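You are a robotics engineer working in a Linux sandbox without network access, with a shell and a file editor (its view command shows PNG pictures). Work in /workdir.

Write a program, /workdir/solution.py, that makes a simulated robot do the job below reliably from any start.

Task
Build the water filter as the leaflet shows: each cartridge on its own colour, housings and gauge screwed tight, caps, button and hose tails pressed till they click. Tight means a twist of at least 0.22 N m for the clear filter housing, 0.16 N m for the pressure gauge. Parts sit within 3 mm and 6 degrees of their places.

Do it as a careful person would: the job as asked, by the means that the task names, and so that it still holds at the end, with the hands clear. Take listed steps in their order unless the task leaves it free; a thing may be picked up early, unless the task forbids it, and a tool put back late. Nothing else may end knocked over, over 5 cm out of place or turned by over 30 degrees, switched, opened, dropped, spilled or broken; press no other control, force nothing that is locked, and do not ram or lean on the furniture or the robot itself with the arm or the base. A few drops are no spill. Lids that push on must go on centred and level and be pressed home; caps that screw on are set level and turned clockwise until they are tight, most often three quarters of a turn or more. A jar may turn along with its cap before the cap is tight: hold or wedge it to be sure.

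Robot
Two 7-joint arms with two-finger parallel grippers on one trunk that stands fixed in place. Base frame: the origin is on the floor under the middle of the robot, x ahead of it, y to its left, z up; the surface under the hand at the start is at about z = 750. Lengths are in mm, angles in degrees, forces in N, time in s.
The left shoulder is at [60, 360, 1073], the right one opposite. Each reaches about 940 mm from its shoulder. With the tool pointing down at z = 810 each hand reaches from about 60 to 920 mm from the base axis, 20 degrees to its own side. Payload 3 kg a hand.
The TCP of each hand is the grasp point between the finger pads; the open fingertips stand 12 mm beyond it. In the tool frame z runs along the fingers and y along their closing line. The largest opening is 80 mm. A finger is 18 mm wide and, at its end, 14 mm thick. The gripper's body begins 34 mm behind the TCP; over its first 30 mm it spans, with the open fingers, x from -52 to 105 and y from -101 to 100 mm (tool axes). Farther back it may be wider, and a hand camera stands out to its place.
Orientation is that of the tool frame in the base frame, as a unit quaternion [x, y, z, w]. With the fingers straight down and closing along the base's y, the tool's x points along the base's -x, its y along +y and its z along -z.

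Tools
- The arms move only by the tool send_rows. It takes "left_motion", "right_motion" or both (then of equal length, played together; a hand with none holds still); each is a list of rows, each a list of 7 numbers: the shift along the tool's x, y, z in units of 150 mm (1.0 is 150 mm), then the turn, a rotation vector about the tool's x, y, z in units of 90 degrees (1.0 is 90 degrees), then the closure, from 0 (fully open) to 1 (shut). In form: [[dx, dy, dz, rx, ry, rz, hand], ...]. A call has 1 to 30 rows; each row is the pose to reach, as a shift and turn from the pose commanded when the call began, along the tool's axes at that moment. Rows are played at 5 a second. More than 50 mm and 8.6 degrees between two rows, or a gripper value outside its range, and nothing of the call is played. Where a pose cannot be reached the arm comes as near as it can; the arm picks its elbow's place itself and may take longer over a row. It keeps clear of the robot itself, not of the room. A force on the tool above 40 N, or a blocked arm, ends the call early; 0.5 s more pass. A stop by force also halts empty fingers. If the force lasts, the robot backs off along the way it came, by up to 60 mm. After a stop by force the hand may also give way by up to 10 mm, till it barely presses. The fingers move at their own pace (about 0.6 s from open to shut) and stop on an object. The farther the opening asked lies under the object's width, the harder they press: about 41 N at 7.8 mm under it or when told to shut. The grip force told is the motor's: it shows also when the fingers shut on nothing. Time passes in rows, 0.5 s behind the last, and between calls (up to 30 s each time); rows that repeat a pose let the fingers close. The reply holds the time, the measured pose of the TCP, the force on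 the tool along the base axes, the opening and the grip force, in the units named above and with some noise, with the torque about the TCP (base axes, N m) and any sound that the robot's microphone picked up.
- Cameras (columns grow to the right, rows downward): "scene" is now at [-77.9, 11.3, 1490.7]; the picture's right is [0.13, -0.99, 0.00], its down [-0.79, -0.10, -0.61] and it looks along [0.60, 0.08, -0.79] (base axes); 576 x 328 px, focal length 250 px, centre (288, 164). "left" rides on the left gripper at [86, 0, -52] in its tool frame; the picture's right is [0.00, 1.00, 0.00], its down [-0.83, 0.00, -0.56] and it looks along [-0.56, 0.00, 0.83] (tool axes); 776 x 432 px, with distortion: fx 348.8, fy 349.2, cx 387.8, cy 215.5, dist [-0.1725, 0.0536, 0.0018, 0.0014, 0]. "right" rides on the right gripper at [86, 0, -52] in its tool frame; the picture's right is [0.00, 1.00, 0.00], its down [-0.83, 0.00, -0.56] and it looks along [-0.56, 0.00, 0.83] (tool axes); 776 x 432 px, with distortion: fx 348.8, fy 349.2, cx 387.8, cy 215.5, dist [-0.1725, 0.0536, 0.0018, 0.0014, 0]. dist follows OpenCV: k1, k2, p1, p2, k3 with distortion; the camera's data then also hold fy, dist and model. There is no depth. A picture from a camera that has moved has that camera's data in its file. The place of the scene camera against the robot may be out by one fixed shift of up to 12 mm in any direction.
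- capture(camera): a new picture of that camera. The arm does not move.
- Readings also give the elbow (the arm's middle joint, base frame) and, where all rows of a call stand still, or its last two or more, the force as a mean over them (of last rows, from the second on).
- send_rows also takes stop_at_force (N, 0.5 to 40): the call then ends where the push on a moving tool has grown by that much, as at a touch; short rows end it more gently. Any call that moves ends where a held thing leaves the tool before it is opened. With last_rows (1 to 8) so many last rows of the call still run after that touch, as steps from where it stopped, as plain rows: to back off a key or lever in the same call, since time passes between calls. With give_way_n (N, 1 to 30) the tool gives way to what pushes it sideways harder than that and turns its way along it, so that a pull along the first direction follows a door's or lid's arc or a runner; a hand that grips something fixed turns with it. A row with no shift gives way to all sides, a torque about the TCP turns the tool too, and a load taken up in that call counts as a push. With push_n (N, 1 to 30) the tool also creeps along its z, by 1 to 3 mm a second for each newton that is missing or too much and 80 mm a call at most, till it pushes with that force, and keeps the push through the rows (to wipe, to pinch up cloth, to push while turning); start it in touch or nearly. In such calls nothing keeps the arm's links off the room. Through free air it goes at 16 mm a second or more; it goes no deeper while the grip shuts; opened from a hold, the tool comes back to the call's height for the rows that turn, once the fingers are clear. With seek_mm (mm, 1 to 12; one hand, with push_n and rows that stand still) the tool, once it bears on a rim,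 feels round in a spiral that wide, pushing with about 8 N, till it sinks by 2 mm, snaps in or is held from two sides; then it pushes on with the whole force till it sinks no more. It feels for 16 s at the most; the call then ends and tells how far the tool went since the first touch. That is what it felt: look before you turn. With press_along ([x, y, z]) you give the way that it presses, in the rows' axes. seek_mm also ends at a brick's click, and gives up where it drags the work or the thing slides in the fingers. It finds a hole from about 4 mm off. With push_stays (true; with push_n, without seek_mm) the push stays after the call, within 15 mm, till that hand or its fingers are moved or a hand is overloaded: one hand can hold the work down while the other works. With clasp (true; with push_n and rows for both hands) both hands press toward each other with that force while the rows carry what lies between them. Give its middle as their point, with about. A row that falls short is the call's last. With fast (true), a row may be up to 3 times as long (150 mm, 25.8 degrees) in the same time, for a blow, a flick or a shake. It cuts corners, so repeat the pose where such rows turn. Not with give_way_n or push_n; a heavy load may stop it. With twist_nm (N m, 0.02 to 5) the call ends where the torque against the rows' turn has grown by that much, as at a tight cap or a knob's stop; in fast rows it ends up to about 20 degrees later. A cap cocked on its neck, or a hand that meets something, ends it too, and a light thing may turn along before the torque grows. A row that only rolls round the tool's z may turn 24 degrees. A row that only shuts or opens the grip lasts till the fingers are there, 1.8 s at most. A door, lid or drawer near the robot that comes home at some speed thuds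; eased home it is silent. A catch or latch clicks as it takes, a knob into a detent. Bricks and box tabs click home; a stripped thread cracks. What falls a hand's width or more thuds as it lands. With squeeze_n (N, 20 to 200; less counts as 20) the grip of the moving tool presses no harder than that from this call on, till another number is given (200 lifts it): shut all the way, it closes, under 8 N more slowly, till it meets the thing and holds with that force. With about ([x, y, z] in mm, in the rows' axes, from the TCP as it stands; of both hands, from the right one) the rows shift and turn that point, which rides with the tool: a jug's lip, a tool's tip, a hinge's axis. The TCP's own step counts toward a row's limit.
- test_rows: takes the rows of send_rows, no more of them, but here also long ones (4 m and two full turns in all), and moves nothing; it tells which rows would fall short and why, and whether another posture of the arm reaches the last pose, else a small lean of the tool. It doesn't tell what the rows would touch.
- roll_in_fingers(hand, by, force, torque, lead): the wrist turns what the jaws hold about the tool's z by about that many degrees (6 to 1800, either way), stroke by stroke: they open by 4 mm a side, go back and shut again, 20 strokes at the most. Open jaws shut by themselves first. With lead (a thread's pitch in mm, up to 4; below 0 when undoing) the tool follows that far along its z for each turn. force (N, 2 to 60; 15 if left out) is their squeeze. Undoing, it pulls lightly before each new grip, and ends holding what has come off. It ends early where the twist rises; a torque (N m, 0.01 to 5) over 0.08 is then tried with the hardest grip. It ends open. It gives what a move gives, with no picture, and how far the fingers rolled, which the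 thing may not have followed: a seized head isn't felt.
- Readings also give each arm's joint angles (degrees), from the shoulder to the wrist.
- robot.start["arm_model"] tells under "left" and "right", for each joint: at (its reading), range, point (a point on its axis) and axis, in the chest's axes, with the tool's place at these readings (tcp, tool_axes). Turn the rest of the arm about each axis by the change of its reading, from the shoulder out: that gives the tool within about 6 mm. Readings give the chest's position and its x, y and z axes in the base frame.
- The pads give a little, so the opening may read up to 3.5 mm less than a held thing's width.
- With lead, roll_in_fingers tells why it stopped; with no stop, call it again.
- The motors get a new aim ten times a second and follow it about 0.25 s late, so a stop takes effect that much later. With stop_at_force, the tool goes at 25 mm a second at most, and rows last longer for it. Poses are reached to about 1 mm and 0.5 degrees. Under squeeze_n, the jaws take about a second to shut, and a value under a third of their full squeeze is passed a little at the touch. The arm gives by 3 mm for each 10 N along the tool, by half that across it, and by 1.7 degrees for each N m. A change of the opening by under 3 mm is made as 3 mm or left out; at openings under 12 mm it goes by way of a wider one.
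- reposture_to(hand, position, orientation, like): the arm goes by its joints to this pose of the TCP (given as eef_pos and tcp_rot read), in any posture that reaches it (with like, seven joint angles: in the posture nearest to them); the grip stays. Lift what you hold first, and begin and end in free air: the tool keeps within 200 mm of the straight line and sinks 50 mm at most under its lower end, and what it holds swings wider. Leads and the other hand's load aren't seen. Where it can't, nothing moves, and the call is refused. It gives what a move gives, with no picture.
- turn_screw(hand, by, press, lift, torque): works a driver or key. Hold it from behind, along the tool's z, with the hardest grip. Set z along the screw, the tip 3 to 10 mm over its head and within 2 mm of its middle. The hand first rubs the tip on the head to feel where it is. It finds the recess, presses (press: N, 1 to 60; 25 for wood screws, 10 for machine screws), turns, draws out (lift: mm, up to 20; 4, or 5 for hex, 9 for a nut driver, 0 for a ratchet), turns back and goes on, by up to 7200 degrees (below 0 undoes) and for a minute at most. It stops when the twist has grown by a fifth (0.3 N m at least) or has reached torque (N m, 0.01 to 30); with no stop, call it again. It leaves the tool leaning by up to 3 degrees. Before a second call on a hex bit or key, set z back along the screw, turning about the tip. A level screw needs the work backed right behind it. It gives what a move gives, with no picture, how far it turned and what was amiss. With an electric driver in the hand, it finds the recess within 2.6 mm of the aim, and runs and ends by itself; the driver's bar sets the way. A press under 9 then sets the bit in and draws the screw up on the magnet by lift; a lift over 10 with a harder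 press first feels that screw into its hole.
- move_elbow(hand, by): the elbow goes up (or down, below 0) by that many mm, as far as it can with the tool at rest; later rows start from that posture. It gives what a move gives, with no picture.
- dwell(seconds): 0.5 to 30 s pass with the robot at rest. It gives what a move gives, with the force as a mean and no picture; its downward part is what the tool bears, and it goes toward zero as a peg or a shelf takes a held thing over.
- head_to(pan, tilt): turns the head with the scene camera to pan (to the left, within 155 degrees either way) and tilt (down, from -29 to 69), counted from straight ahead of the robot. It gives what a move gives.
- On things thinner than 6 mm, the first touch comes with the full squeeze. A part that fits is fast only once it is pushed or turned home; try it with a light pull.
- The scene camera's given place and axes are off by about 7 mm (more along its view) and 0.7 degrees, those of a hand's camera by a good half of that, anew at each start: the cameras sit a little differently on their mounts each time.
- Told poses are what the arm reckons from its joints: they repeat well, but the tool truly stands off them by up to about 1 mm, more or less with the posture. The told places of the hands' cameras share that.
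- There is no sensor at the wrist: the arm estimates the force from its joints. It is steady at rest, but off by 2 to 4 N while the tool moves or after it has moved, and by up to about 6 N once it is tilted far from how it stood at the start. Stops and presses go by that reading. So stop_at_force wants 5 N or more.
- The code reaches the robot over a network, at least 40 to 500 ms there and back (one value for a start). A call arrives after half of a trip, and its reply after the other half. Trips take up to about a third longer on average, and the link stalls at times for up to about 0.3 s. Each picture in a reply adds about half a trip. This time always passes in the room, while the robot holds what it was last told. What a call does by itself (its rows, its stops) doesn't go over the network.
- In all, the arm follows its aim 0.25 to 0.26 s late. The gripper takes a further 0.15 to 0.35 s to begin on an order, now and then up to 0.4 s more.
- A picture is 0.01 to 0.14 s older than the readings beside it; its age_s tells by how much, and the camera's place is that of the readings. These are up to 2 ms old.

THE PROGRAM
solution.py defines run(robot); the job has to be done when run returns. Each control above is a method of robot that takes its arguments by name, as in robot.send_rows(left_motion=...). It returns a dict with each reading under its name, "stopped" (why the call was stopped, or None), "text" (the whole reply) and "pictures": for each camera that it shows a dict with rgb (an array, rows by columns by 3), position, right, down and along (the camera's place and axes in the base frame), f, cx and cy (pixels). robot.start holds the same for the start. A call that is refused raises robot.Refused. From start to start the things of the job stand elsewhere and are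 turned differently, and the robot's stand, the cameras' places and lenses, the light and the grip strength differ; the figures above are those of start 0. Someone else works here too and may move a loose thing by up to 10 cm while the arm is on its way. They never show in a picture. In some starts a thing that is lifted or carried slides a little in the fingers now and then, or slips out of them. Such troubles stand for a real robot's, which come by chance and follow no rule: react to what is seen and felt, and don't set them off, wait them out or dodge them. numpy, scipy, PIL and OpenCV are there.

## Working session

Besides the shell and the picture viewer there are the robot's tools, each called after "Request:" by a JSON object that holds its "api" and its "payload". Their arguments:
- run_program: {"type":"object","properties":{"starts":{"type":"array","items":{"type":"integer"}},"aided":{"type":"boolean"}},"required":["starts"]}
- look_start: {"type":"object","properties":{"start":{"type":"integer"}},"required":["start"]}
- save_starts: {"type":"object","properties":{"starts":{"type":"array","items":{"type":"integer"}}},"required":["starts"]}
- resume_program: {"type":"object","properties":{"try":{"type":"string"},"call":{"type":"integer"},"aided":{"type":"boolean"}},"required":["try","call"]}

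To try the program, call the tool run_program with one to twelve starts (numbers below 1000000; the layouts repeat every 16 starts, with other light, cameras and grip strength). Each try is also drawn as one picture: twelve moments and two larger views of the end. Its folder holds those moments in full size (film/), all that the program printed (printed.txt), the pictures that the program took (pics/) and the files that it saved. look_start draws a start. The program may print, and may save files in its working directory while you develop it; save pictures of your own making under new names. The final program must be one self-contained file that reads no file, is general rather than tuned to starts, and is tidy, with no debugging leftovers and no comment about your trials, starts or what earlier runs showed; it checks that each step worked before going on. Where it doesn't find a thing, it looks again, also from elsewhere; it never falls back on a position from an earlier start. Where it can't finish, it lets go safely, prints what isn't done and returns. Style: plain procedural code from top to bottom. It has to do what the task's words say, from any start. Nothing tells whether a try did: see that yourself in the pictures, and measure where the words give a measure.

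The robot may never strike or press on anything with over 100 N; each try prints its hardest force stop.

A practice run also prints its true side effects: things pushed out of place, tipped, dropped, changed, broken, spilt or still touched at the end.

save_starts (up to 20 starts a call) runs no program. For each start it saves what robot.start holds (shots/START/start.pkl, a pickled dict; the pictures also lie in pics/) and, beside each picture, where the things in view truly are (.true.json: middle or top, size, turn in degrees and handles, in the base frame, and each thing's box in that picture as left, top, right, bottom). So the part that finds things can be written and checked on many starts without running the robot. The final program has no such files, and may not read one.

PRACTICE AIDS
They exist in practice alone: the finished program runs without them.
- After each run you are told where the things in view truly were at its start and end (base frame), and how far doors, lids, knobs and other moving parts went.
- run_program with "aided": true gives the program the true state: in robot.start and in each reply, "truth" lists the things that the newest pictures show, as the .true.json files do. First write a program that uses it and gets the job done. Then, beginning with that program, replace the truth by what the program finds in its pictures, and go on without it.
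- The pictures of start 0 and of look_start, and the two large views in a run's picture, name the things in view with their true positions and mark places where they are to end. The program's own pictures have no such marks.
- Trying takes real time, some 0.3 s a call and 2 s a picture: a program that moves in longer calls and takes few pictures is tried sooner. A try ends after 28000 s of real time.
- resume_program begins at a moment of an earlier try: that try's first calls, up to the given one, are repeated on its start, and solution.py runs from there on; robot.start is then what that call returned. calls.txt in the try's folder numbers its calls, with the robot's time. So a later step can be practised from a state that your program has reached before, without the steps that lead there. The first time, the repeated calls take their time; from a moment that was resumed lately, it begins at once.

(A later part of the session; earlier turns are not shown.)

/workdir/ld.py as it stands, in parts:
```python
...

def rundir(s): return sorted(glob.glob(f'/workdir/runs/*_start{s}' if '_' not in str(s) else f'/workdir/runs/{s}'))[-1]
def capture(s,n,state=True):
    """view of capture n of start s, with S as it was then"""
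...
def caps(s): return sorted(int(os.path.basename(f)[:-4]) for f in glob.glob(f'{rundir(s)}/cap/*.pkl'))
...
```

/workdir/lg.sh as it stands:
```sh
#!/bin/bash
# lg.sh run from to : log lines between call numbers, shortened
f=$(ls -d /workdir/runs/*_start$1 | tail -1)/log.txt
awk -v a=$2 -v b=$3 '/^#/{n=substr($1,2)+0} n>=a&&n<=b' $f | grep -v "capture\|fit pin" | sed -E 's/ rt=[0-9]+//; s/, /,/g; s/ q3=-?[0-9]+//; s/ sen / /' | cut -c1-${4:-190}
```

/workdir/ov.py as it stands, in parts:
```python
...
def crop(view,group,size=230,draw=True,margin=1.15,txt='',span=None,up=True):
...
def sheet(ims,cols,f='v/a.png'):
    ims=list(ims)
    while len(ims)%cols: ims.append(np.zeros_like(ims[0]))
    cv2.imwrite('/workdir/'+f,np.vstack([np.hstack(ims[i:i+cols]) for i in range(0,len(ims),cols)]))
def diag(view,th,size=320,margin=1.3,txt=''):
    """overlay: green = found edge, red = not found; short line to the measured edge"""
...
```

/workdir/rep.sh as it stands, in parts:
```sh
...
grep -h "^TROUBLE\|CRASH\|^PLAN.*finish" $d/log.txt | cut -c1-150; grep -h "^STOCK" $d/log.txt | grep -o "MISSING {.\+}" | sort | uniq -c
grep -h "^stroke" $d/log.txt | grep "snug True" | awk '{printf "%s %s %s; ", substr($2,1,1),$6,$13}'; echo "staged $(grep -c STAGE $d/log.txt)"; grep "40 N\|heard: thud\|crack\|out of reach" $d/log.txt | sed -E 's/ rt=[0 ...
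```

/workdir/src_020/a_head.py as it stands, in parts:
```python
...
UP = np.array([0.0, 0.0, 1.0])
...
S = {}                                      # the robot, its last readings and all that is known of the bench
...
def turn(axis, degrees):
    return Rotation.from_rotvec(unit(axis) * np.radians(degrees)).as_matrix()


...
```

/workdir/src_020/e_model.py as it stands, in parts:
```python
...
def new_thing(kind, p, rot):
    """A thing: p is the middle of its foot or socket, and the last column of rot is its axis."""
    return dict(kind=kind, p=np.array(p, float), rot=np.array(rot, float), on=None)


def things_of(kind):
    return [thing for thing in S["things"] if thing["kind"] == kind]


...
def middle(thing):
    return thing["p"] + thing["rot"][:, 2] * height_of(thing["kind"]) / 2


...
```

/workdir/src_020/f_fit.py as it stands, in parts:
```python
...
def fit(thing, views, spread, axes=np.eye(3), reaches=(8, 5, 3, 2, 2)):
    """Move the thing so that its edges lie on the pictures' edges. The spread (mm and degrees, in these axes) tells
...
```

```bash
cd /workdir && sed -i 's#f=$(ls -d /workdir/runs/\*_start$1 | tail -1)/log.txt#f=$(ls /workdir/runs/*_start$1/log.txt | tail -1)#' lg.sh && sed -i "s#def rundir(s): return sorted(glob.glob(f'/workdir/runs/\*_start{s}' if '_' not in str(s) else f'/workdir/runs/{s}'))\[-1\]#def rundir(s): return sorted(glob.glob(f'/workdir/runs/*_start{s}/cap' if '_' not in str(s) else f'/workdir/runs/{s}/cap'))[-1][:-4]#" ld.py && cat > st.py <<'E'
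import re,glob,sys,collections
op=collections.defaultdict(list)
for d in sorted(sum((glob.glob(f'runs/{r}_start*/log.txt') for r in sys.argv[1:]),[])):
    out=[];kind=None;seq=[]
    for l in open(d):
        if l.startswith('PLAN'):
            m=re.search(r' (\w+)>\w+: \w+ (\w+) (\w+)',l)
            if m: kind,use,part=m.groups(); first=True
            if seq and kind: out.append('!'+','.join(seq))
            seq=[]
        m=re.search(r'squee=\d+ .* o([\d.]+)',l)
        if m and kind and first: op[part,use].append(float(m.group(1))); first=False
        m=re.search(r'push_=(\d+) [LR]5 .*F\[(\S+) (\S+) (\S+)\]',l)
        if m and kind in('tail','button','cap'): seq.append(m.group(1))
        if 'snap' in l and kind in('tail','button','cap'): out.append(kind[0]+(m.group(1)+'*'*(len(seq)>2) if m else '-')); seq=[]
    print(d[5:17],' '.join(out))
for k,v in sorted(op.items()): print(k,len(v),sorted(v)[:3],sorted(v)[-3:])
E
python3 st.py 020 021; ./lg.sh 177 106 118 190 | cut -c1-190; echo; ./lg.sh 176 390 397 190
```

```text
020_start160 b15 t30* t30* c15 c15 c15
020_start163 b9 t22* t30* c9 c15 c15
020_start166 b15 t30* t22* c9 c15 c15
020_start167 b15 t22* t22* c15 c15 c15
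020_start168 b15 t30* !9,15,22,30 t22* c15 c15 c9
020_start169 b9 t22* t30* c15 c15 c15
021_start176 b15 t27* t22* c15 c9 c9
021_start177 b15 t27* t22* c9 c15 c15
021_start178 b15 t27* t22* c15 c15 c15
021_start180 b9 t27* t22*
021_start181 b15 t27* t22* c15 c15 c15
021_start185 b15 t22* t22*
021_start186 b15 t27* t22*
021_start187 b15 t27* !9,15,15,22,27 t27* c9 c9 c15
021_start188 b15 t27* t22* c15 c15 c9
021_start189 b15 t27* t27* c15 c15 c15
021_start190 b15 t27* t27* c15 c15 c15
021_start191 b15 t22*
('black', 'end') 14 [31.7, 31.7, 31.7] [32.2, 32.4, 32.4]
('black', 'side') 1 [32.0] [32.0]
('button', 'end') 18 [18.6, 18.6, 18.7] [19.0, 19.1, 19.1]
('button', 'other') 3 [18.7, 19.0, 19.2] [18.7, 19.0, 19.2]
('cap', 'end') 43 [0.0, 24.3, 24.4] [25.1, 25.1, 25.1]
('cap', 'other') 6 [24.3, 24.4, 24.5] [24.6, 24.6, 25.0]
('gauge', 'end') 18 [36.6, 36.7, 36.7] [37.0, 37.1, 39.4]
('gauge', 'other') 8 [36.7, 36.7, 36.7] [38.0, 38.9, 39.2]
('housing', 'end') 8 [36.8, 36.8, 36.8] [37.0, 37.0, 37.1]
('housing', 'side') 41 [52.8, 52.8, 52.8] [53.6, 53.6, 53.6]
('orange', 'end') 19 [31.5, 31.5, 31.6] [32.5, 32.7, 32.7]
('ring', 'end') 55 [0.0, 0.0, 4.8] [7.2, 7.6, 9.5]
('tail', 'other') 14 [9.0, 9.2, 9.4] [17.0, 17.1, 21.1]
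('tail', 'side') 37 [16.6, 16.7, 16.8] [17.2, 17.2, 17.2]
('white', 'end') 19 [31.2, 31.4, 31.5] [32.2, 32.2, 32.3]

  fit base  0.75/85 moved [-0.5,-0.1,0.1] 0.1d ERR[-0.6 0.4 0.5] tilt 0/0
  fit orange  0.73/43 moved [0.5,-0.2,-0.7] 0.2d 43 24 17 9 ERR[-1.0 -0.3 0.1] tilt 0/0
seated orange [0.5,-0.2,-0.7] 0.15
PLAN #390 t=834.3 cap>white: right end cap [492.0,-143.0,764.0] tilt 0 cost 1 mount
#391 t=841.2  L22 [299.7 519.2 1119.6] F[0.1 -0.2 0.6] T0.02 o44.4 q7=-27 
#392 t=847.0  R23 [490.9 -141.9 835.0] F[1.5 0.5 -1.1] T0.06 o40.0 q7=26 
  fit cap  0.66/18 moved [0.5,0.6,0.4] 2.9d ERR[-1.2 -0.1 0.4] tilt 3/0
#394 t=851.2 stop_=7 R16 [493.2 -141.6 775.8] F[2.1 2.1 -1.0] T0.01 o40.0 q7=32 
#395 t=852.5 squee=200 R1 [493.1 -141.7 775.8] F[2.1 2.1 -1.1] T0.02 o0.0 q7=32 
#396 t=853.9 squee=200 R1 [493.1 -141.7 775.8] F[2.1 2.0 -1.1] T0.02 o37.0 q7=32 
TROUBLE #396 the fingers did not get the cap
#397 t=856.8 stop_=7 R11 [492.5 -142.1 826.1] F[-0.2 2.7 -0.4] T-0.07 o37.0 q7=27 
```

```bash
cd /workdir && rm -rf runs/023_start*/log.txt runs/023_start*/cap; ./lg.sh 177 106 118 190 | cut -c1-190; ./lg.sh 177 276 283 190; python3 - <<'E'
from ld import *
ims=[]
for s,n,k in (('021_start189',123,'tail'),('021_start189',126,'tail'),('021_start189',130,'tail'),('021_start189',132,'tail'),('021_start189',150,'tail')):
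    v=capture(s,n); t=min(things_of(k),key=lambda t:np.linalg.norm(middle(t)-v['tcp']))
    ims.append(crop(v,[t],size=300,draw=False,margin=1.8)); ims.append(diag(v,t,size=300,margin=1.8))
sheet(ims,5+1)
E
```

```text
#106 t=262.1 stop_=7 R16 [525.5 38.7 772.3] F[1.0 -0.3 -0.6] T0.34 o31.6 q7=60 
#107 t=263.3 squee=200 R1 [525.5 38.7 772.3] F[1.1 -0.2 -0.6] T0.33 o16.8 q7=60 
  fit tail right 0.30/1 moved [-0.3,-0.1,-0.5] 0.5d ERR[-1.2 -0.0 -0.4] tilt 103/100
#109 t=265.1 stop_=7 R5 [525.4 38.7 792.3] F[0.9 -0.8 -1.7] T0.03 o16.8 q7=59 
#110 t=272.0  R30 [421.6 -8.8 901.2] F[2.1 -3.4 -1.3] T0.06 o16.8 q7=-38 
#111 t=276.4  R19 [586.5 -89.1 919.3] F[3.1 -3.7 0.2] T0.5 o16.8 q7=-205 
  fit tail right 0.27/-0 moved [-1.2,-2.0,-6.1] 2.9d -2 -2 -0 -5 -4 -5 -9 ERR[-0.6 -0.8 -8.2] tilt 3/4
#113 t=283.5  L30 [589.4 -86.7 998.7] F[-0.9 -1.3 -0.4] T-0.05 o26.0 q7=-79 
#114 t=284.2  L1 [589.4 -86.5 999.0] F[-1.0 -1.3 0.2] T-0.03 o26.0 q7=-79 
  fit tail right 0.31/2 moved [-0.9,-2.1,0.4] 1.0d 2 -5 -8 ERR[-1.6 -2.7 -7.8] tilt 3/4
#116 t=288.4 stop_=7 L16 [587.9 -88.5 943.4] F[-0.3 -0.3 -0.4] T0.03 o26.0 q7=-79 STOP row 16 (left hand): F changed by as much as was asked (hand on the other arm); cp now lies on the row's
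#117 t=290.0 stop_=7 L5 [588.2 -87.7 941.5] F[-0.8 0.8 5.6] T-0.06 o26.0 q7=-79 
TROUBLE #117 the fingers do not get down beside the tail
#118 t=292.6 stop_=7 L10 [587.9 -85.4 987.9] F[0.4 -1.3 0.0] T-0.14 o26.0 q7=-79 
#276 t=619.7  R17 [496.8 -320.5 844.5] F[0.9 -1.2 0.9] T0.24 o13.7 q7=33 
  fit ring  0.65/28 moved [0.8,-0.4,0.3] 0.7d ERR[0.6 -0.3 -0.2] tilt 1/0
#278 t=623.6 stop_=7 R16 [498.5 -320.7 784.9] F[0.5 -0.9 3.4] T0.22 o13.7 q7=31 
#279 t=624.6  R2 [498.4 -320.9 784.9] F[0.5 1.1 3.8] T0.23 o13.4 q7=30 
#280 t=626.9 squee=20 R1 [499.4 -321.5 784.9] F[2.4 -0.8 5.8] T0.15 o5.6 q7=30 
  fit ring right 0.48/10 moved [-0.1,-0.2,2.6] 0.3d ERR[0.3 0.4 1.1] tilt 0/3
#282 t=628.5 stop_=7 R5 [498.8 -321.5 802.8] F[0.7 -0.7 0.3] T0.03 o0.6 q7=31 STOP row 5 (right hand): the held thing left the tool; cp is now the measured one
TROUBLE #282 the ring has slipped
#283 t=631.1 stop_=7 R10 [498.9 -321.5 853.2] F[0.9 -0.8 0.6] T0.1 o0.6 q7=34 
```

View /workdir/v/a.png

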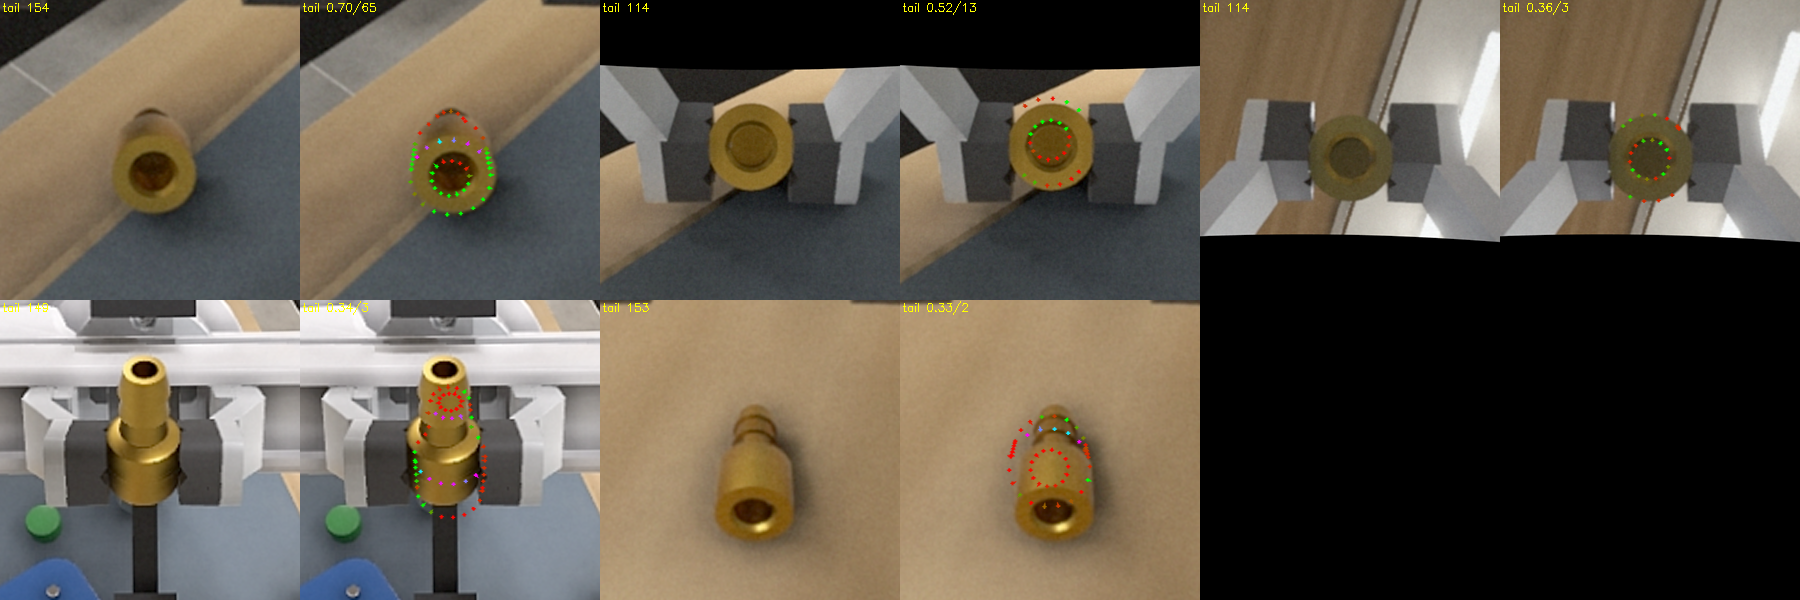

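```bash
cd /workdir
cat > t32.py <<'E'
from ld import *
def best_at(v,tr):
    out=[]
    for b in range(0,360,30) if 5<tr['tilt']<175 else (0,):
        rot=turn(UP,b)@turn([0,1,0],tr['tilt']);t=new_thing('gauge',np.array(tr['centre'])-rot[:,2]*14.5,rot)
        out.append(fit(t,[v],(1.5,1.5,1,1,1,15),reaches=(6,4,3,2)))
    return max(out,key=lambda t:t['evidence'])
ims=[]
for s,n in (('021_start190',137),('021_start190',140),('021_start190',152),('021_start190',163),('021_start190',173),('021_start190',219),('021_start190',193),('021_start186',196),('021_start190',167),('021_start190',169)):
    n=min(caps(s),key=lambda c:abs(c-n));v=capture(s,n);tr=[t for t in v['truth'] if 'gauge' in t['name']][0]
    S['things']=[t for t in S['things'] if t['kind']!='gauge']
    t=best_at(v,tr)
    ims+=[crop(v,[t],size=330,draw=False,margin=1.25),diag(v,t,size=330,margin=1.25)]
sheet(ims[:20:2][:5]+ims[1:20:2][:5]+ims[::2][5:]+ims[1::2][5:],5)
E
python3 t32.py
```

```text
(no output)
```

View /workdir/v/a.png

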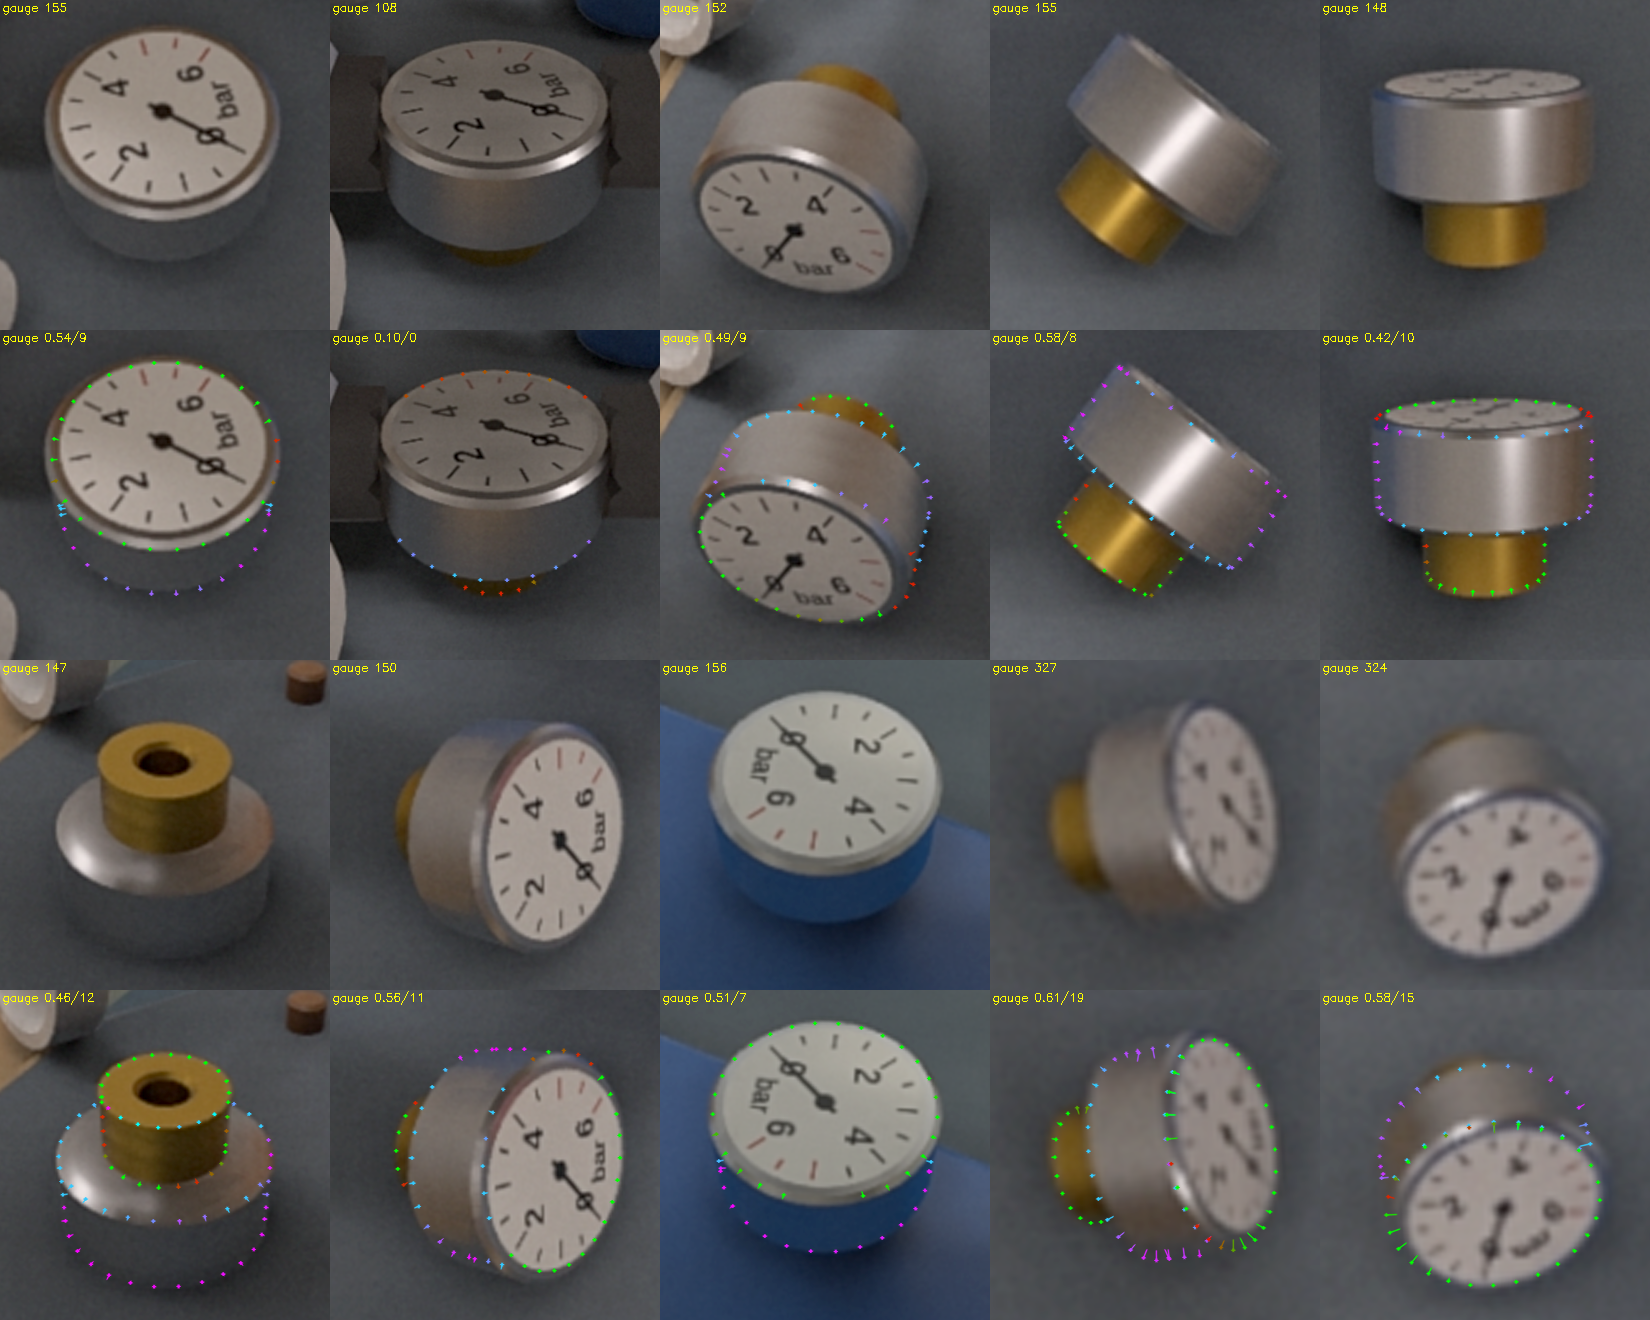

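```bash
cd /workdir && grep -h " rep t=" runs/02[01]_start*/log.txt | grep -v "\[\(29[0-9]\|30[0-9]\)\.[0-9] -\?5[12][0-9]\." | cut -c1-120; echo; grep -H "out of reach\|fell short" runs/02[01]_start*/log.txt | sed -E 's/ rt=[0-9]+//; s/F\[.*q7=/q7=/' | cut -c6-230; echo; python3 - <<'E'
import re,glob,numpy as np
for f in sorted(glob.glob('/workdir/runs/02[01]_start*/log.txt')):
    n=0
    for l in open(f):
        if l[0]=='#': n=l.split()[0]
        m=re.match(r'  fit (\w+) (left|right) (\S+)/(\S+) moved \[(.*?)\] (\S+)d(.*?)ERR\[(.*?)\] tilt (\S+)',l)
        if m:
            mv=np.array(eval(m[5]));er=np.array([float(x) for x in m[8].split()]);ok=float(m[3])>(.121 if m[1] in('tail','gauge','housing') else .22)
            if (ok and np.linalg.norm(mv)>3.2) or 3.2<np.linalg.norm(er): print(f[14:26],n,l.strip()[4:].replace(', ',' '))
E
```

```text
#42 rep t=126.1 rt=443  R0 [362.9 321.2 1012.4] F[-0.9 1.6 1.9] T-0.07 o80.2 q3=2 q7=-103 

020_start166/log.txt:#535 sen t=1185.4  L30 [847.5 366.9 1032.2] q7=-137  left hand out of reach, approached as far as the arm can: row 7 (row 7: the arm is stretched; short by 12.0 mm and 0.0 degrees)
020_start166/log.txt:#536 sen t=1186.2  L3 [846.0 367.3 1040.5] q7=-137  left hand out of reach, approached as far as the arm can: row 1 (row 1: the arm is stretched; short by 20.0 mm and 0.0 degrees)
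021_start188/log.txt:#37 sen t=115.3  R11 [308.7 308.6 852.5] q7=-70  right hand out of reach, approached as far as the arm can: row 8 (row 8: the arm would meet the other arm; short by 20.0 mm and 2.0 degrees)
021_start188/log.txt:#40 sen t=122.7  R10 [307.2 306.8 1055.1] q7=-87  right hand out of reach, approached as far as the arm can: row 4 (row 4: the arm would meet the other arm; short by 6.0 mm and 2.0 degrees)

020_start160 #504 housing left 0.39/4 moved [-0.5 -0.1 -0.6] 0.2d ERR[196.1 314.1 0.4] tilt 90/90
020_start160 #507 housing left 0.16/-10 moved [-0.1 -0.0 0.7] 0.2d -10 -5 -6 -5 -16 -18 -18 ERR[-98.9 138.0 88.4] tilt 0/0
020_start160 #509 housing left 0.54/30 moved [0.9 -2.0 -0.8] 0.4d 30 26 9 ERR[-98.0 136.5 87.5] tilt 0/0
020_start160 #514 housing right 0.49/19 moved [-0.5 -0.2 -0.2] 0.3d ERR[-97.0 137.1 86.9] tilt 0/0
020_start160 #518 housing right 0.52/23 moved [-0.3 -0.3 0.9] 0.2d 23 21 15 -9 ERR[-7.8 84.4 140.6] tilt 0/0
020_start160 #520 housing right 0.37/5 moved [0.1 -0.2 -0.7] 0.4d 5 5 -7 -12 ERR[-9.1 83.0 21.3] tilt 0/0
020_start163 #460 housing left 0.59/38 moved [1.4 -0.3 0.1] 0.7d 38 30 7 ERR[-131.7 -160.7 48.3] tilt 0/0
020_start163 #465 housing right 0.53/22 moved [-0.6 0.2 0.6] 0.2d ERR[-131.5 -160.6 48.7] tilt 0/0
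020_start163 #470 housing right 0.49/21 moved [0.4 -0.6 -0.0] 0.1d 21 20 15 -6 ERR[-0.2 -86.2 140.1] tilt 0/0
020_start166 #119 tail left 0.47/5 moved [-1.2 1.3 -3.2] 1.9d 2 5 -6 -5 1 -5 -9 ERR[-1.2 0.4 -5.2] tilt 2/6
020_start166 #121 tail left 0.33/4 moved [0.9 -0.2 -0.0] 0.3d 4 2 3 ERR[-0.3 -0.1 -5.1] tilt 2/6
020_start166 #126 tail right 0.28/1 moved [-0.1 0.7 2.1] 0.8d ERR[0.3 1.0 -3.1] tilt 1/6
020_start166 #466 housing right 0.45/20 moved [-1.9 -6.4 -3.5] 4.6d 16 20 8 ERR[-1.9 -1.0 -4.3] tilt 5/5
020_start166 #471 housing left 0.44/17 moved [-0.7 -0.0 2.3] 0.4d ERR[-1.5 -2.5 -2.0] tilt 4/5
020_start166 #533 housing left 0.22/-7 moved [-0.6 0.6 0.1] 0.7d ERR[151.3 227.8 -89.2] tilt 90/0
020_start166 #537 housing left 0.23/-6 moved [-0.6 0.2 -0.2] 0.3d -6 -10 -18 -16 ERR[147.2 227.3 173.4] tilt 90/0
020_start166 #554 housing left 0.70/28 moved [-0.0 -0.3 -0.8] 0.3d ERR[-60.9 245.2 -83.2] tilt 90/0
020_start166 #558 housing left 0.08/-14 moved [-0.7 0.9 0.2] 0.4d -14 -14 -8 -8 -15 -16 -16 ERR[-132.0 -59.0 47.5] tilt 0/0
020_start166 #560 housing left 0.66/50 moved [0.7 -0.8 -0.1] 0.3d 50 45 15 ERR[-131.3 -60.1 47.2] tilt 0/0
020_start166 #565 housing right 0.59/34 moved [-0.5 0.3 -0.1] 0.2d ERR[-131.4 -60.3 46.9] tilt 0/0
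020_start166 #569 housing right 0.63/37 moved [-0.2 -0.3 0.1] 0.1d 37 37 22 13 ERR[-0.8 -84.9 140.9] tilt 0/0
020_start166 #571 housing right 0.49/15 moved [-0.3 0.1 -0.7] 0.1d 15 15 2 -7 ERR[1.1 -86.3 21.0] tilt 0/0
020_start167 #536 housing left 0.42/6 moved [1.1 -0.3 2.0] 1.8d ERR[91.2 305.1 -90.4] tilt 90/0
020_start167 #540 housing left 0.23/-4 moved [-0.2 -0.5 0.2] 0.3d -4 -3 -3 -3 -8 -12 -15 ERR[-127.9 -11.6 47.2] tilt 0/0
020_start167 #542 housing left 0.52/28 moved [-0.7 0.4 -0.7] 0.3d 28 27 11 ERR[-128.6 -11.1 46.4] tilt 1/0
020_start167 #547 housing right 0.50/20 moved [0.1 -0.3 0.0] 0.1d ERR[-127.6 -11.5 46.0] tilt 1/0
020_start167 #552 housing right 0.51/21 moved [0.0 0.1 0.3] 0.0d 21 22 20 -7 ERR[-2.2 -82.4 140.7] tilt 0/0
020_start167 #554 housing right 0.44/11 moved [-0.4 -0.1 -0.7] 0.2d 11 12 7 -9 ERR[-2.9 -81.7 21.3] tilt 0/0
020_start168 #483 housing left 0.41/6 moved [1.0 0.1 -0.5] 0.5d ERR[111.2 277.3 -90.6] tilt 90/0
020_start168 #487 housing left 0.32/-1 moved [1.4 -0.1 0.1] 0.5d -1 -13 -6 -4 -7 -12 -14 ERR[-91.4 -22.3 88.7] tilt 1/0
020_start168 #489 housing left 0.48/20 moved [-0.6 -1.3 -0.2] 0.4d 20 16 1 ERR[-92.1 -23.4 88.5] tilt 0/0
020_start168 #494 housing right 0.37/6 moved [-0.6 0.3 0.5] 0.3d ERR[-92.3 -23.2 88.5] tilt 0/0
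020_start168 #498 housing right 0.48/17 moved [-0.5 0.2 -0.5] 0.3d 17 17 17 -13 ERR[-20.3 -82.7 139.6] tilt 0/0
020_start168 #500 housing right 0.28/-4 moved [0.1 -0.6 -0.3] 0.6d -4 -3 -10 -14 ERR[-21.3 -82.3 21.0] tilt 0/0
020_start169 #84 tail left 0.45/6 moved [-0.2 1.9 -2.9] 1.7d 4 6 -3 -6 2 -5 -8 ERR[0.2 0.9 -3.4] tilt 2/1
020_start169 #86 tail left 0.47/13 moved [-0.1 1.4 1.0] 2.2d 13 4 -1 ERR[-0.7 2.6 -2.3] tilt 1/1
020_start169 #369 orange right 0.72/33 moved [-0.9 0.2 -10.3] 0.3d 13 23 26 33 ERR[0.7 0.2 -1.8] tilt 1/0
020_start169 #506 housing left 0.38/9 moved [0.2 0.9 -0.3] 0.5d ERR[221.2 -8.4 -0.5] tilt 90/90
020_start169 #510 housing left 0.12/-13 moved [1.1 -0.0 0.0] 0.6d -13 -14 -15 -6 -17 -18 -19 ERR[-131.5 -192.1 48.0] tilt 1/0
020_start169 #512 housing left 0.54/34 moved [0.6 0.0 0.7] 0.3d 34 21 6 ERR[-131.0 -191.9 48.5] tilt 1/0
020_start169 #517 housing right 0.54/24 moved [0.4 -0.2 0.4] 0.2d ERR[-130.7 -191.8 48.2] tilt 0/0
020_start169 #522 housing right 0.50/20 moved [0.2 0.2 1.0] 0.2d 20 18 7 -5 ERR[0.1 -85.1 141.7] tilt 0/0
020_start169 #524 housing right 0.35/3 moved [0.2 -0.6 -0.5] 0.3d 3 3 -8 -13 ERR[1.3 -85.1 20.7] tilt 0/0
021_start176 #517 housing left 0.31/2 moved [-1.4 0.0 -0.3] 0.6d ERR[197.2 313.4 0.9] tilt 90/90
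021_start176 #520 housing left 0.30/1 moved [0.3 -0.7 -5.6] 1.1d -2 0 1 -3 -14 -15 -19 ERR[-98.6 135.3 82.6] tilt 1/0
021_start176 #522 housing left 0.56/35 moved [0.7 -0.6 1.9] 0.5d 35 13 2 ERR[-97.9 133.9 84.4] tilt 1/0
021_start176 #527 housing right 0.58/32 moved [0.1 -0.2 1.4] 0.1d ERR[-97.9 134.4 85.2] tilt 0/0
021_start176 #531 housing right 0.58/33 moved [0.2 -0.6 0.8] 0.1d 33 30 21 0 ERR[-7.4 84.3 140.9] tilt 0/0
021_start176 #533 housing right 0.45/11 moved [-0.1 -0.4 -0.3] 0.1d 11 11 -5 -10 ERR[-7.4 83.2 21.5] tilt 0/0
021_start177 #112 tail right 0.27/-0 moved [-1.2 -2.0 -6.1] 2.9d -2 -2 -0 -5 -4 -5 -9 ERR[-0.6 -0.8 -8.2] tilt 3/4
021_start177 #115 tail right 0.31/2 moved [-0.9 -2.1 0.4] 1.0d 2 -5 -8 ERR[-1.6 -2.7 -7.8] tilt 3/4
021_start177 #120 tail right 0.28/-0 moved [0.6 1.8 -0.5] 0.2d -0 -0 -2 -3 -0 -4 -7 ERR[-0.7 -0.4 -7.9] tilt 3/3
021_start177 #265 ring right 0.40/6 moved [0.2 -0.3 3.3] 0.2d ERR[-0.1 0.3 0.8] tilt 0/4
021_start177 #431 housing left 0.24/-2 moved [3.4 -11.5 -0.5] 0.1d -5 -6 -6 -5 -2 -3 -2 ERR[3.0 -10.1 -1.4] tilt 0/0
021_start177 #433 housing left 0.45/19 moved [-2.9 9.6 0.6] 2.6d 19 9 -1 ERR[1.3 -3.8 -0.8] tilt 3/0
021_start177 #438 housing right 0.45/14 moved [1.0 0.6 0.4] 0.4d ERR[1.3 -3.9 0.4] tilt 3/0
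021_start177 #442 housing right 0.49/18 moved [0.5 -0.7 1.7] 1.1d 18 14 -0 -0 ERR[1.0 -3.0 1.1] tilt 2/3
021_start177 #444 housing right 0.46/11 moved [0.4 0.1 1.3] 0.3d 11 7 1 -9 ERR[1.4 -3.4 2.9] tilt 2/2
021_start177 #507 housing left 0.58/19 moved [-0.6 -0.1 -0.2] 0.3d ERR[215.3 -27.3 2.1] tilt 90/85
021_start177 #511 housing left 0.20/-6 moved [0.1 -0.6 0.7] 0.2d -6 -5 -3 -4 -14 -15 -18 ERR[-89.3 175.4 48.8] tilt 0/2
021_start177 #588 housing right 0.40/13 moved [4.9 1.1 -0.7] 2.7d 13 11 -4 ERR[0.2 0.5 0.2] tilt 3/3
021_start178 #518 housing left 0.38/6 moved [-1.1 -0.0 0.2] 0.4d ERR[28.7 328.3 -86.1] tilt 87/0
021_start178 #521 housing left 0.34/5 moved [-0.3 0.6 -0.2] 0.2d 5 -0 -2 -3 -5 -7 -8 ERR[-127.6 -11.0 47.0] tilt 0/0
021_start178 #523 housing left 0.60/41 moved [1.0 -0.8 0.3] 0.3d 41 32 9 ERR[-126.7 -11.6 46.9] tilt 0/0
021_start178 #528 housing right 0.51/30 moved [-0.1 0.0 -0.0] 0.1d ERR[-126.3 -11.4 46.7] tilt 1/0
021_start178 #533 housing right 0.64/40 moved [-0.0 -0.2 0.5] 0.1d 40 39 25 12 ERR[1.1 -84.9 141.0] tilt 0/0
021_start181 #223 ring right 0.46/8 moved [-0.3 -0.6 3.4] 0.3d ERR[-0.3 0.0 0.9] tilt 0/4
021_start181 #240 ring right 0.44/8 moved [0.1 -0.8 3.2] 0.1d ERR[0.2 -1.7 0.7] tilt 0/5
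021_start181 #392 housing left 0.02/-4 moved [0.0 0.0 -0.6] 0.5d ERR[95.8 -23.8 0.7] tilt 90/96
021_start181 #396 housing left 0.03/-4 moved [0.1 -0.2 -0.0] 0.2d -4 -4 -4 -5 -4 -4 -7 ERR[108.2 -251.2 140.2] tilt 0/90
021_start181 #398 housing left 0.52/30 moved [-0.7 -2.2 0.4] 0.7d 30 20 7 ERR[107.8 -252.3 140.5] tilt 1/90
021_start181 #403 housing right 0.47/22 moved [-0.3 -0.5 0.6] 0.2d ERR[108.0 -252.3 140.8] tilt 1/90
021_start181 #407 housing right 0.48/18 moved [-0.3 0.2 0.7] 0.3d 18 18 7 0 ERR[161.7 -201.5 223.8] tilt 0/90
021_start181 #409 housing right 0.32/0 moved [0.3 -0.3 -0.3] 0.3d 0 1 -9 -14 ERR[160.2 -202.1 104.6] tilt 0/90
021_start187 #74 tail left 0.41/4 moved [-1.1 1.3 -6.2] 1.3d 1 1 4 -4 1 -3 -7 ERR[-0.5 1.5 -7.5] tilt 1/6
021_start187 #76 tail left 0.34/4 moved [-0.1 0.4 -0.0] 0.4d 4 3 2 ERR[-0.9 1.8 -7.4] tilt 1/6
021_start187 #82 tail right 0.17/-4 moved [-0.3 1.1 1.1] 0.3d ERR[-0.8 2.6 -6.6] tilt 2/6
021_start187 #86 tail right 0.25/-1 moved [0.2 -0.3 1.8] 1.2d -1 -4 -7 -10 ERR[-0.3 2.5 -5.4] tilt 1/7
021_start187 #88 tail right 0.24/-1 moved [0.3 -0.8 0.8] 1.6d -1 -3 -8 -10 ERR[-0.4 1.7 -4.0] tilt 2/6
021_start187 #108 tail left 0.24/-0 moved [0.4 -0.3 0.3] 1.4d ERR[-2.4 0.8 2.1] tilt 108/108
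021_start187 #120 tail left 0.30/1 moved [-0.0 -0.8 -2.1] 4.9d ERR[0.6 -3.5 3.1] tilt 103/99
021_start187 #124 tail left 0.27/0 moved [-0.1 -1.1 0.0] 1.7d 0 -1 -0 -6 0 -4 -8 ERR[-0.3 1.3 -4.7] tilt 2/4
021_start187 #126 tail left 0.53/16 moved [-0.2 -0.0 0.9] 2.1d 16 12 5 ERR[-0.5 1.8 -3.9] tilt 4/4
021_start187 #131 tail right 0.34/3 moved [0.4 -1.2 1.2] 2.4d ERR[-0.7 1.3 -2.9] tilt 6/4
021_start187 #292 ring right 0.38/5 moved [0.5 0.4 0.2] 0.1d ERR[0.6 0.6 -3.3] tilt 0/6
021_start187 #552 housing left 0.05/-21 moved [0.3 0.7 1.7] 1.6d ERR[100.1 343.0 -82.8] tilt 85/0
021_start187 #555 housing left 0.10/-16 moved [-1.5 0.4 -0.2] 1.4d -16 -16 -11 -13 -14 -17 -15 ERR[-29.9 190.9 63.3] tilt 2/0
021_start187 #557 housing left 0.64/47 moved [-0.9 -0.7 0.1] 2.1d 47 37 14 ERR[-27.7 189.8 63.4] tilt 2/0
021_start187 #562 housing right 0.56/30 moved [0.0 -0.1 0.4] 0.1d ERR[-27.1 189.9 62.8] tilt 2/0
021_start187 #566 housing right 0.56/30 moved [0.2 -0.1 0.3] 0.1d 30 30 19 4 ERR[-2.7 82.8 141.0] tilt 0/0
021_start187 #568 housing right 0.47/14 moved [-0.1 -0.3 -1.0] 0.3d 14 15 4 -5 ERR[-1.1 85.3 21.3] tilt 0/0
021_start188 #404 housing left 0.27/-5 moved [-0.9 1.6 -0.4] 0.6d ERR[203.9 -78.3 1.0] tilt 90/90
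021_start188 #407 housing left 0.26/-3 moved [1.0 0.2 0.1] 0.5d -3 -14 -13 -3 -9 -12 -16 ERR[118.4 49.0 172.2] tilt 1/90
021_start188 #409 housing left 0.65/48 moved [0.7 -1.3 0.4] 0.3d 48 36 13 ERR[118.5 47.6 172.5] tilt 1/90
021_start188 #414 housing right 0.56/29 moved [-0.2 -0.1 0.0] 0.2d ERR[117.9 47.9 172.3] tilt 1/90
021_start188 #418 housing right 0.47/20 moved [-0.2 0.3 0.9] 0.3d 20 18 8 -1 ERR[190.6 58.3 225.7] tilt 0/90
021_start188 #420 housing right 0.46/13 moved [0.1 -0.2 -1.1] 0.3d 13 14 -0 -10 ERR[191.3 58.0 105.3] tilt 0/90
021_start188 #571 housing right 0.46/14 moved [0.3 -0.1 -8.3] 0.5d -1 11 14 14 ERR[0.1 -0.8 0.3] tilt 0/0
021_start189 #100 housing right 0.05/-4 moved [-0.0 0.0 0.1] 0.1d ERR[2.5 -2.0 0.1] tilt 89/90
021_start189 #104 housing right 0.05/-4 moved [-0.0 -0.1 0.1] 0.1d -4 -4 -6 -6 -4 -6 -8 ERR[0.4 0.2 -3.2] tilt 0/1
021_start189 #130 tail right 0.34/3 moved [0.0 0.7 -3.1] 2.3d 0 3 -0 -6 -2 -7 -7 ERR[1.5 2.4 -5.3] tilt 2/9
021_start189 #132 tail right 0.38/6 moved [0.1 -3.4 0.1] 1.3d 6 4 -5 ERR[0.6 -0.3 -5.1] tilt 2/9
021_start189 #137 tail right 0.33/2 moved [0.3 3.1 3.6] 0.4d -4 -4 -4 -5 1 2 -7 ERR[0.7 2.9 -1.2] tilt 2/9
021_start189 #509 housing left 0.21/-7 moved [0.6 -0.1 0.2] 0.4d ERR[27.1 164.9 -81.6] tilt 90/0
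021_start189 #512 housing left 0.22/-1 moved [0.5 -1.8 -10.4] 2.0d -8 -6 -2 -1 -9 -11 -16 ERR[-76.2 51.6 77.2] tilt 2/0
021_start189 #514 housing left 0.38/9 moved [-1.6 1.9 0.5] 0.9d 9 0 -2 ERR[-1.2 3.4 -11.4] tilt 1/0
021_start189 #519 housing right 0.33/2 moved [0.3 -0.2 1.1] 1.0d ERR[-1.4 4.9 -9.5] tilt 2/0
021_start189 #523 housing right 0.31/1 moved [-0.1 0.8 1.4] 0.6d 1 -0 -7 -12 ERR[23.1 -81.4 140.9] tilt 0/0
021_start189 #525 housing right 0.37/6 moved [0.2 -1.1 -0.6] 0.6d 6 5 -4 -8 ERR[-1.4 4.2 -8.8] tilt 0/2
021_start190 #109 tail left 0.51/15 moved [-0.9 2.0 0.9] 2.3d 15 6 -9 ERR[-1.0 3.0 -1.8] tilt 2/3
021_start190 #185 gauge right 0.02/-4 moved [-0.3 0.0 1.0] 0.6d ERR[-1.3 -1.5 -3.2] tilt 24/58
021_start190 #201 gauge right 0.02/-4 moved [0.0 -0.1 -0.3] 0.1d -4 -3 -3 -5 ERR[2.4 -0.5 -2.5] tilt 0/61
021_start190 #589 housing left 0.09/-9 moved [0.8 -0.4 0.3] 0.7d -9 -6 -5 -4 -10 -10 -13 ERR[-0.1 0.4 -5.2] tilt 1/0
021_start190 #591 housing left 0.46/19 moved [0.4 0.9 1.8] 1.1d 19 4 -4 ERR[-71.8 -144.1 129.5] tilt 1/0
021_start190 #596 housing right 0.42/11 moved [-0.1 0.0 1.2] 0.1d ERR[-71.2 -144.2 129.2] tilt 1/0
021_start190 #601 housing right 0.50/19 moved [0.1 -0.3 0.9] 0.3d 19 14 6 2 ERR[0.6 -85.3 141.2] tilt 0/0
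021_start190 #603 housing right 0.31/-1 moved [0.1 -0.9 -0.4] 0.5d -1 -1 -3 -17 ERR[-0.7 -85.3 21.3] tilt 1/0
021_start191 #57 tail left 0.32/1 moved [-0.1 -0.1 0.6] 1.0d ERR[-0.3 -2.0 -2.6] tilt 105/100
021_start191 #63 tail left 0.52/14 moved [0.9 -1.9 0.0] 1.4d 14 13 2 ERR[1.0 -3.0 3.6] tilt 1/5
021_start191 #68 tail right 0.67/15 moved [0.5 -1.7 -1.2] 0.9d ERR[1.3 -4.4 2.2] tilt 2/5
021_start191 #72 tail right 0.55/11 moved [-0.1 0.4 -0.1] 0.3d 11 -0 -1 -7 ERR[0.8 -3.9 2.2] tilt 0/4
021_start191 #74 tail right 0.38/5 moved [0.0 0.0 0.0] 0.2d 5 -4 -7 -10 ERR[1.0 -3.5 2.3] tilt 1/4
```

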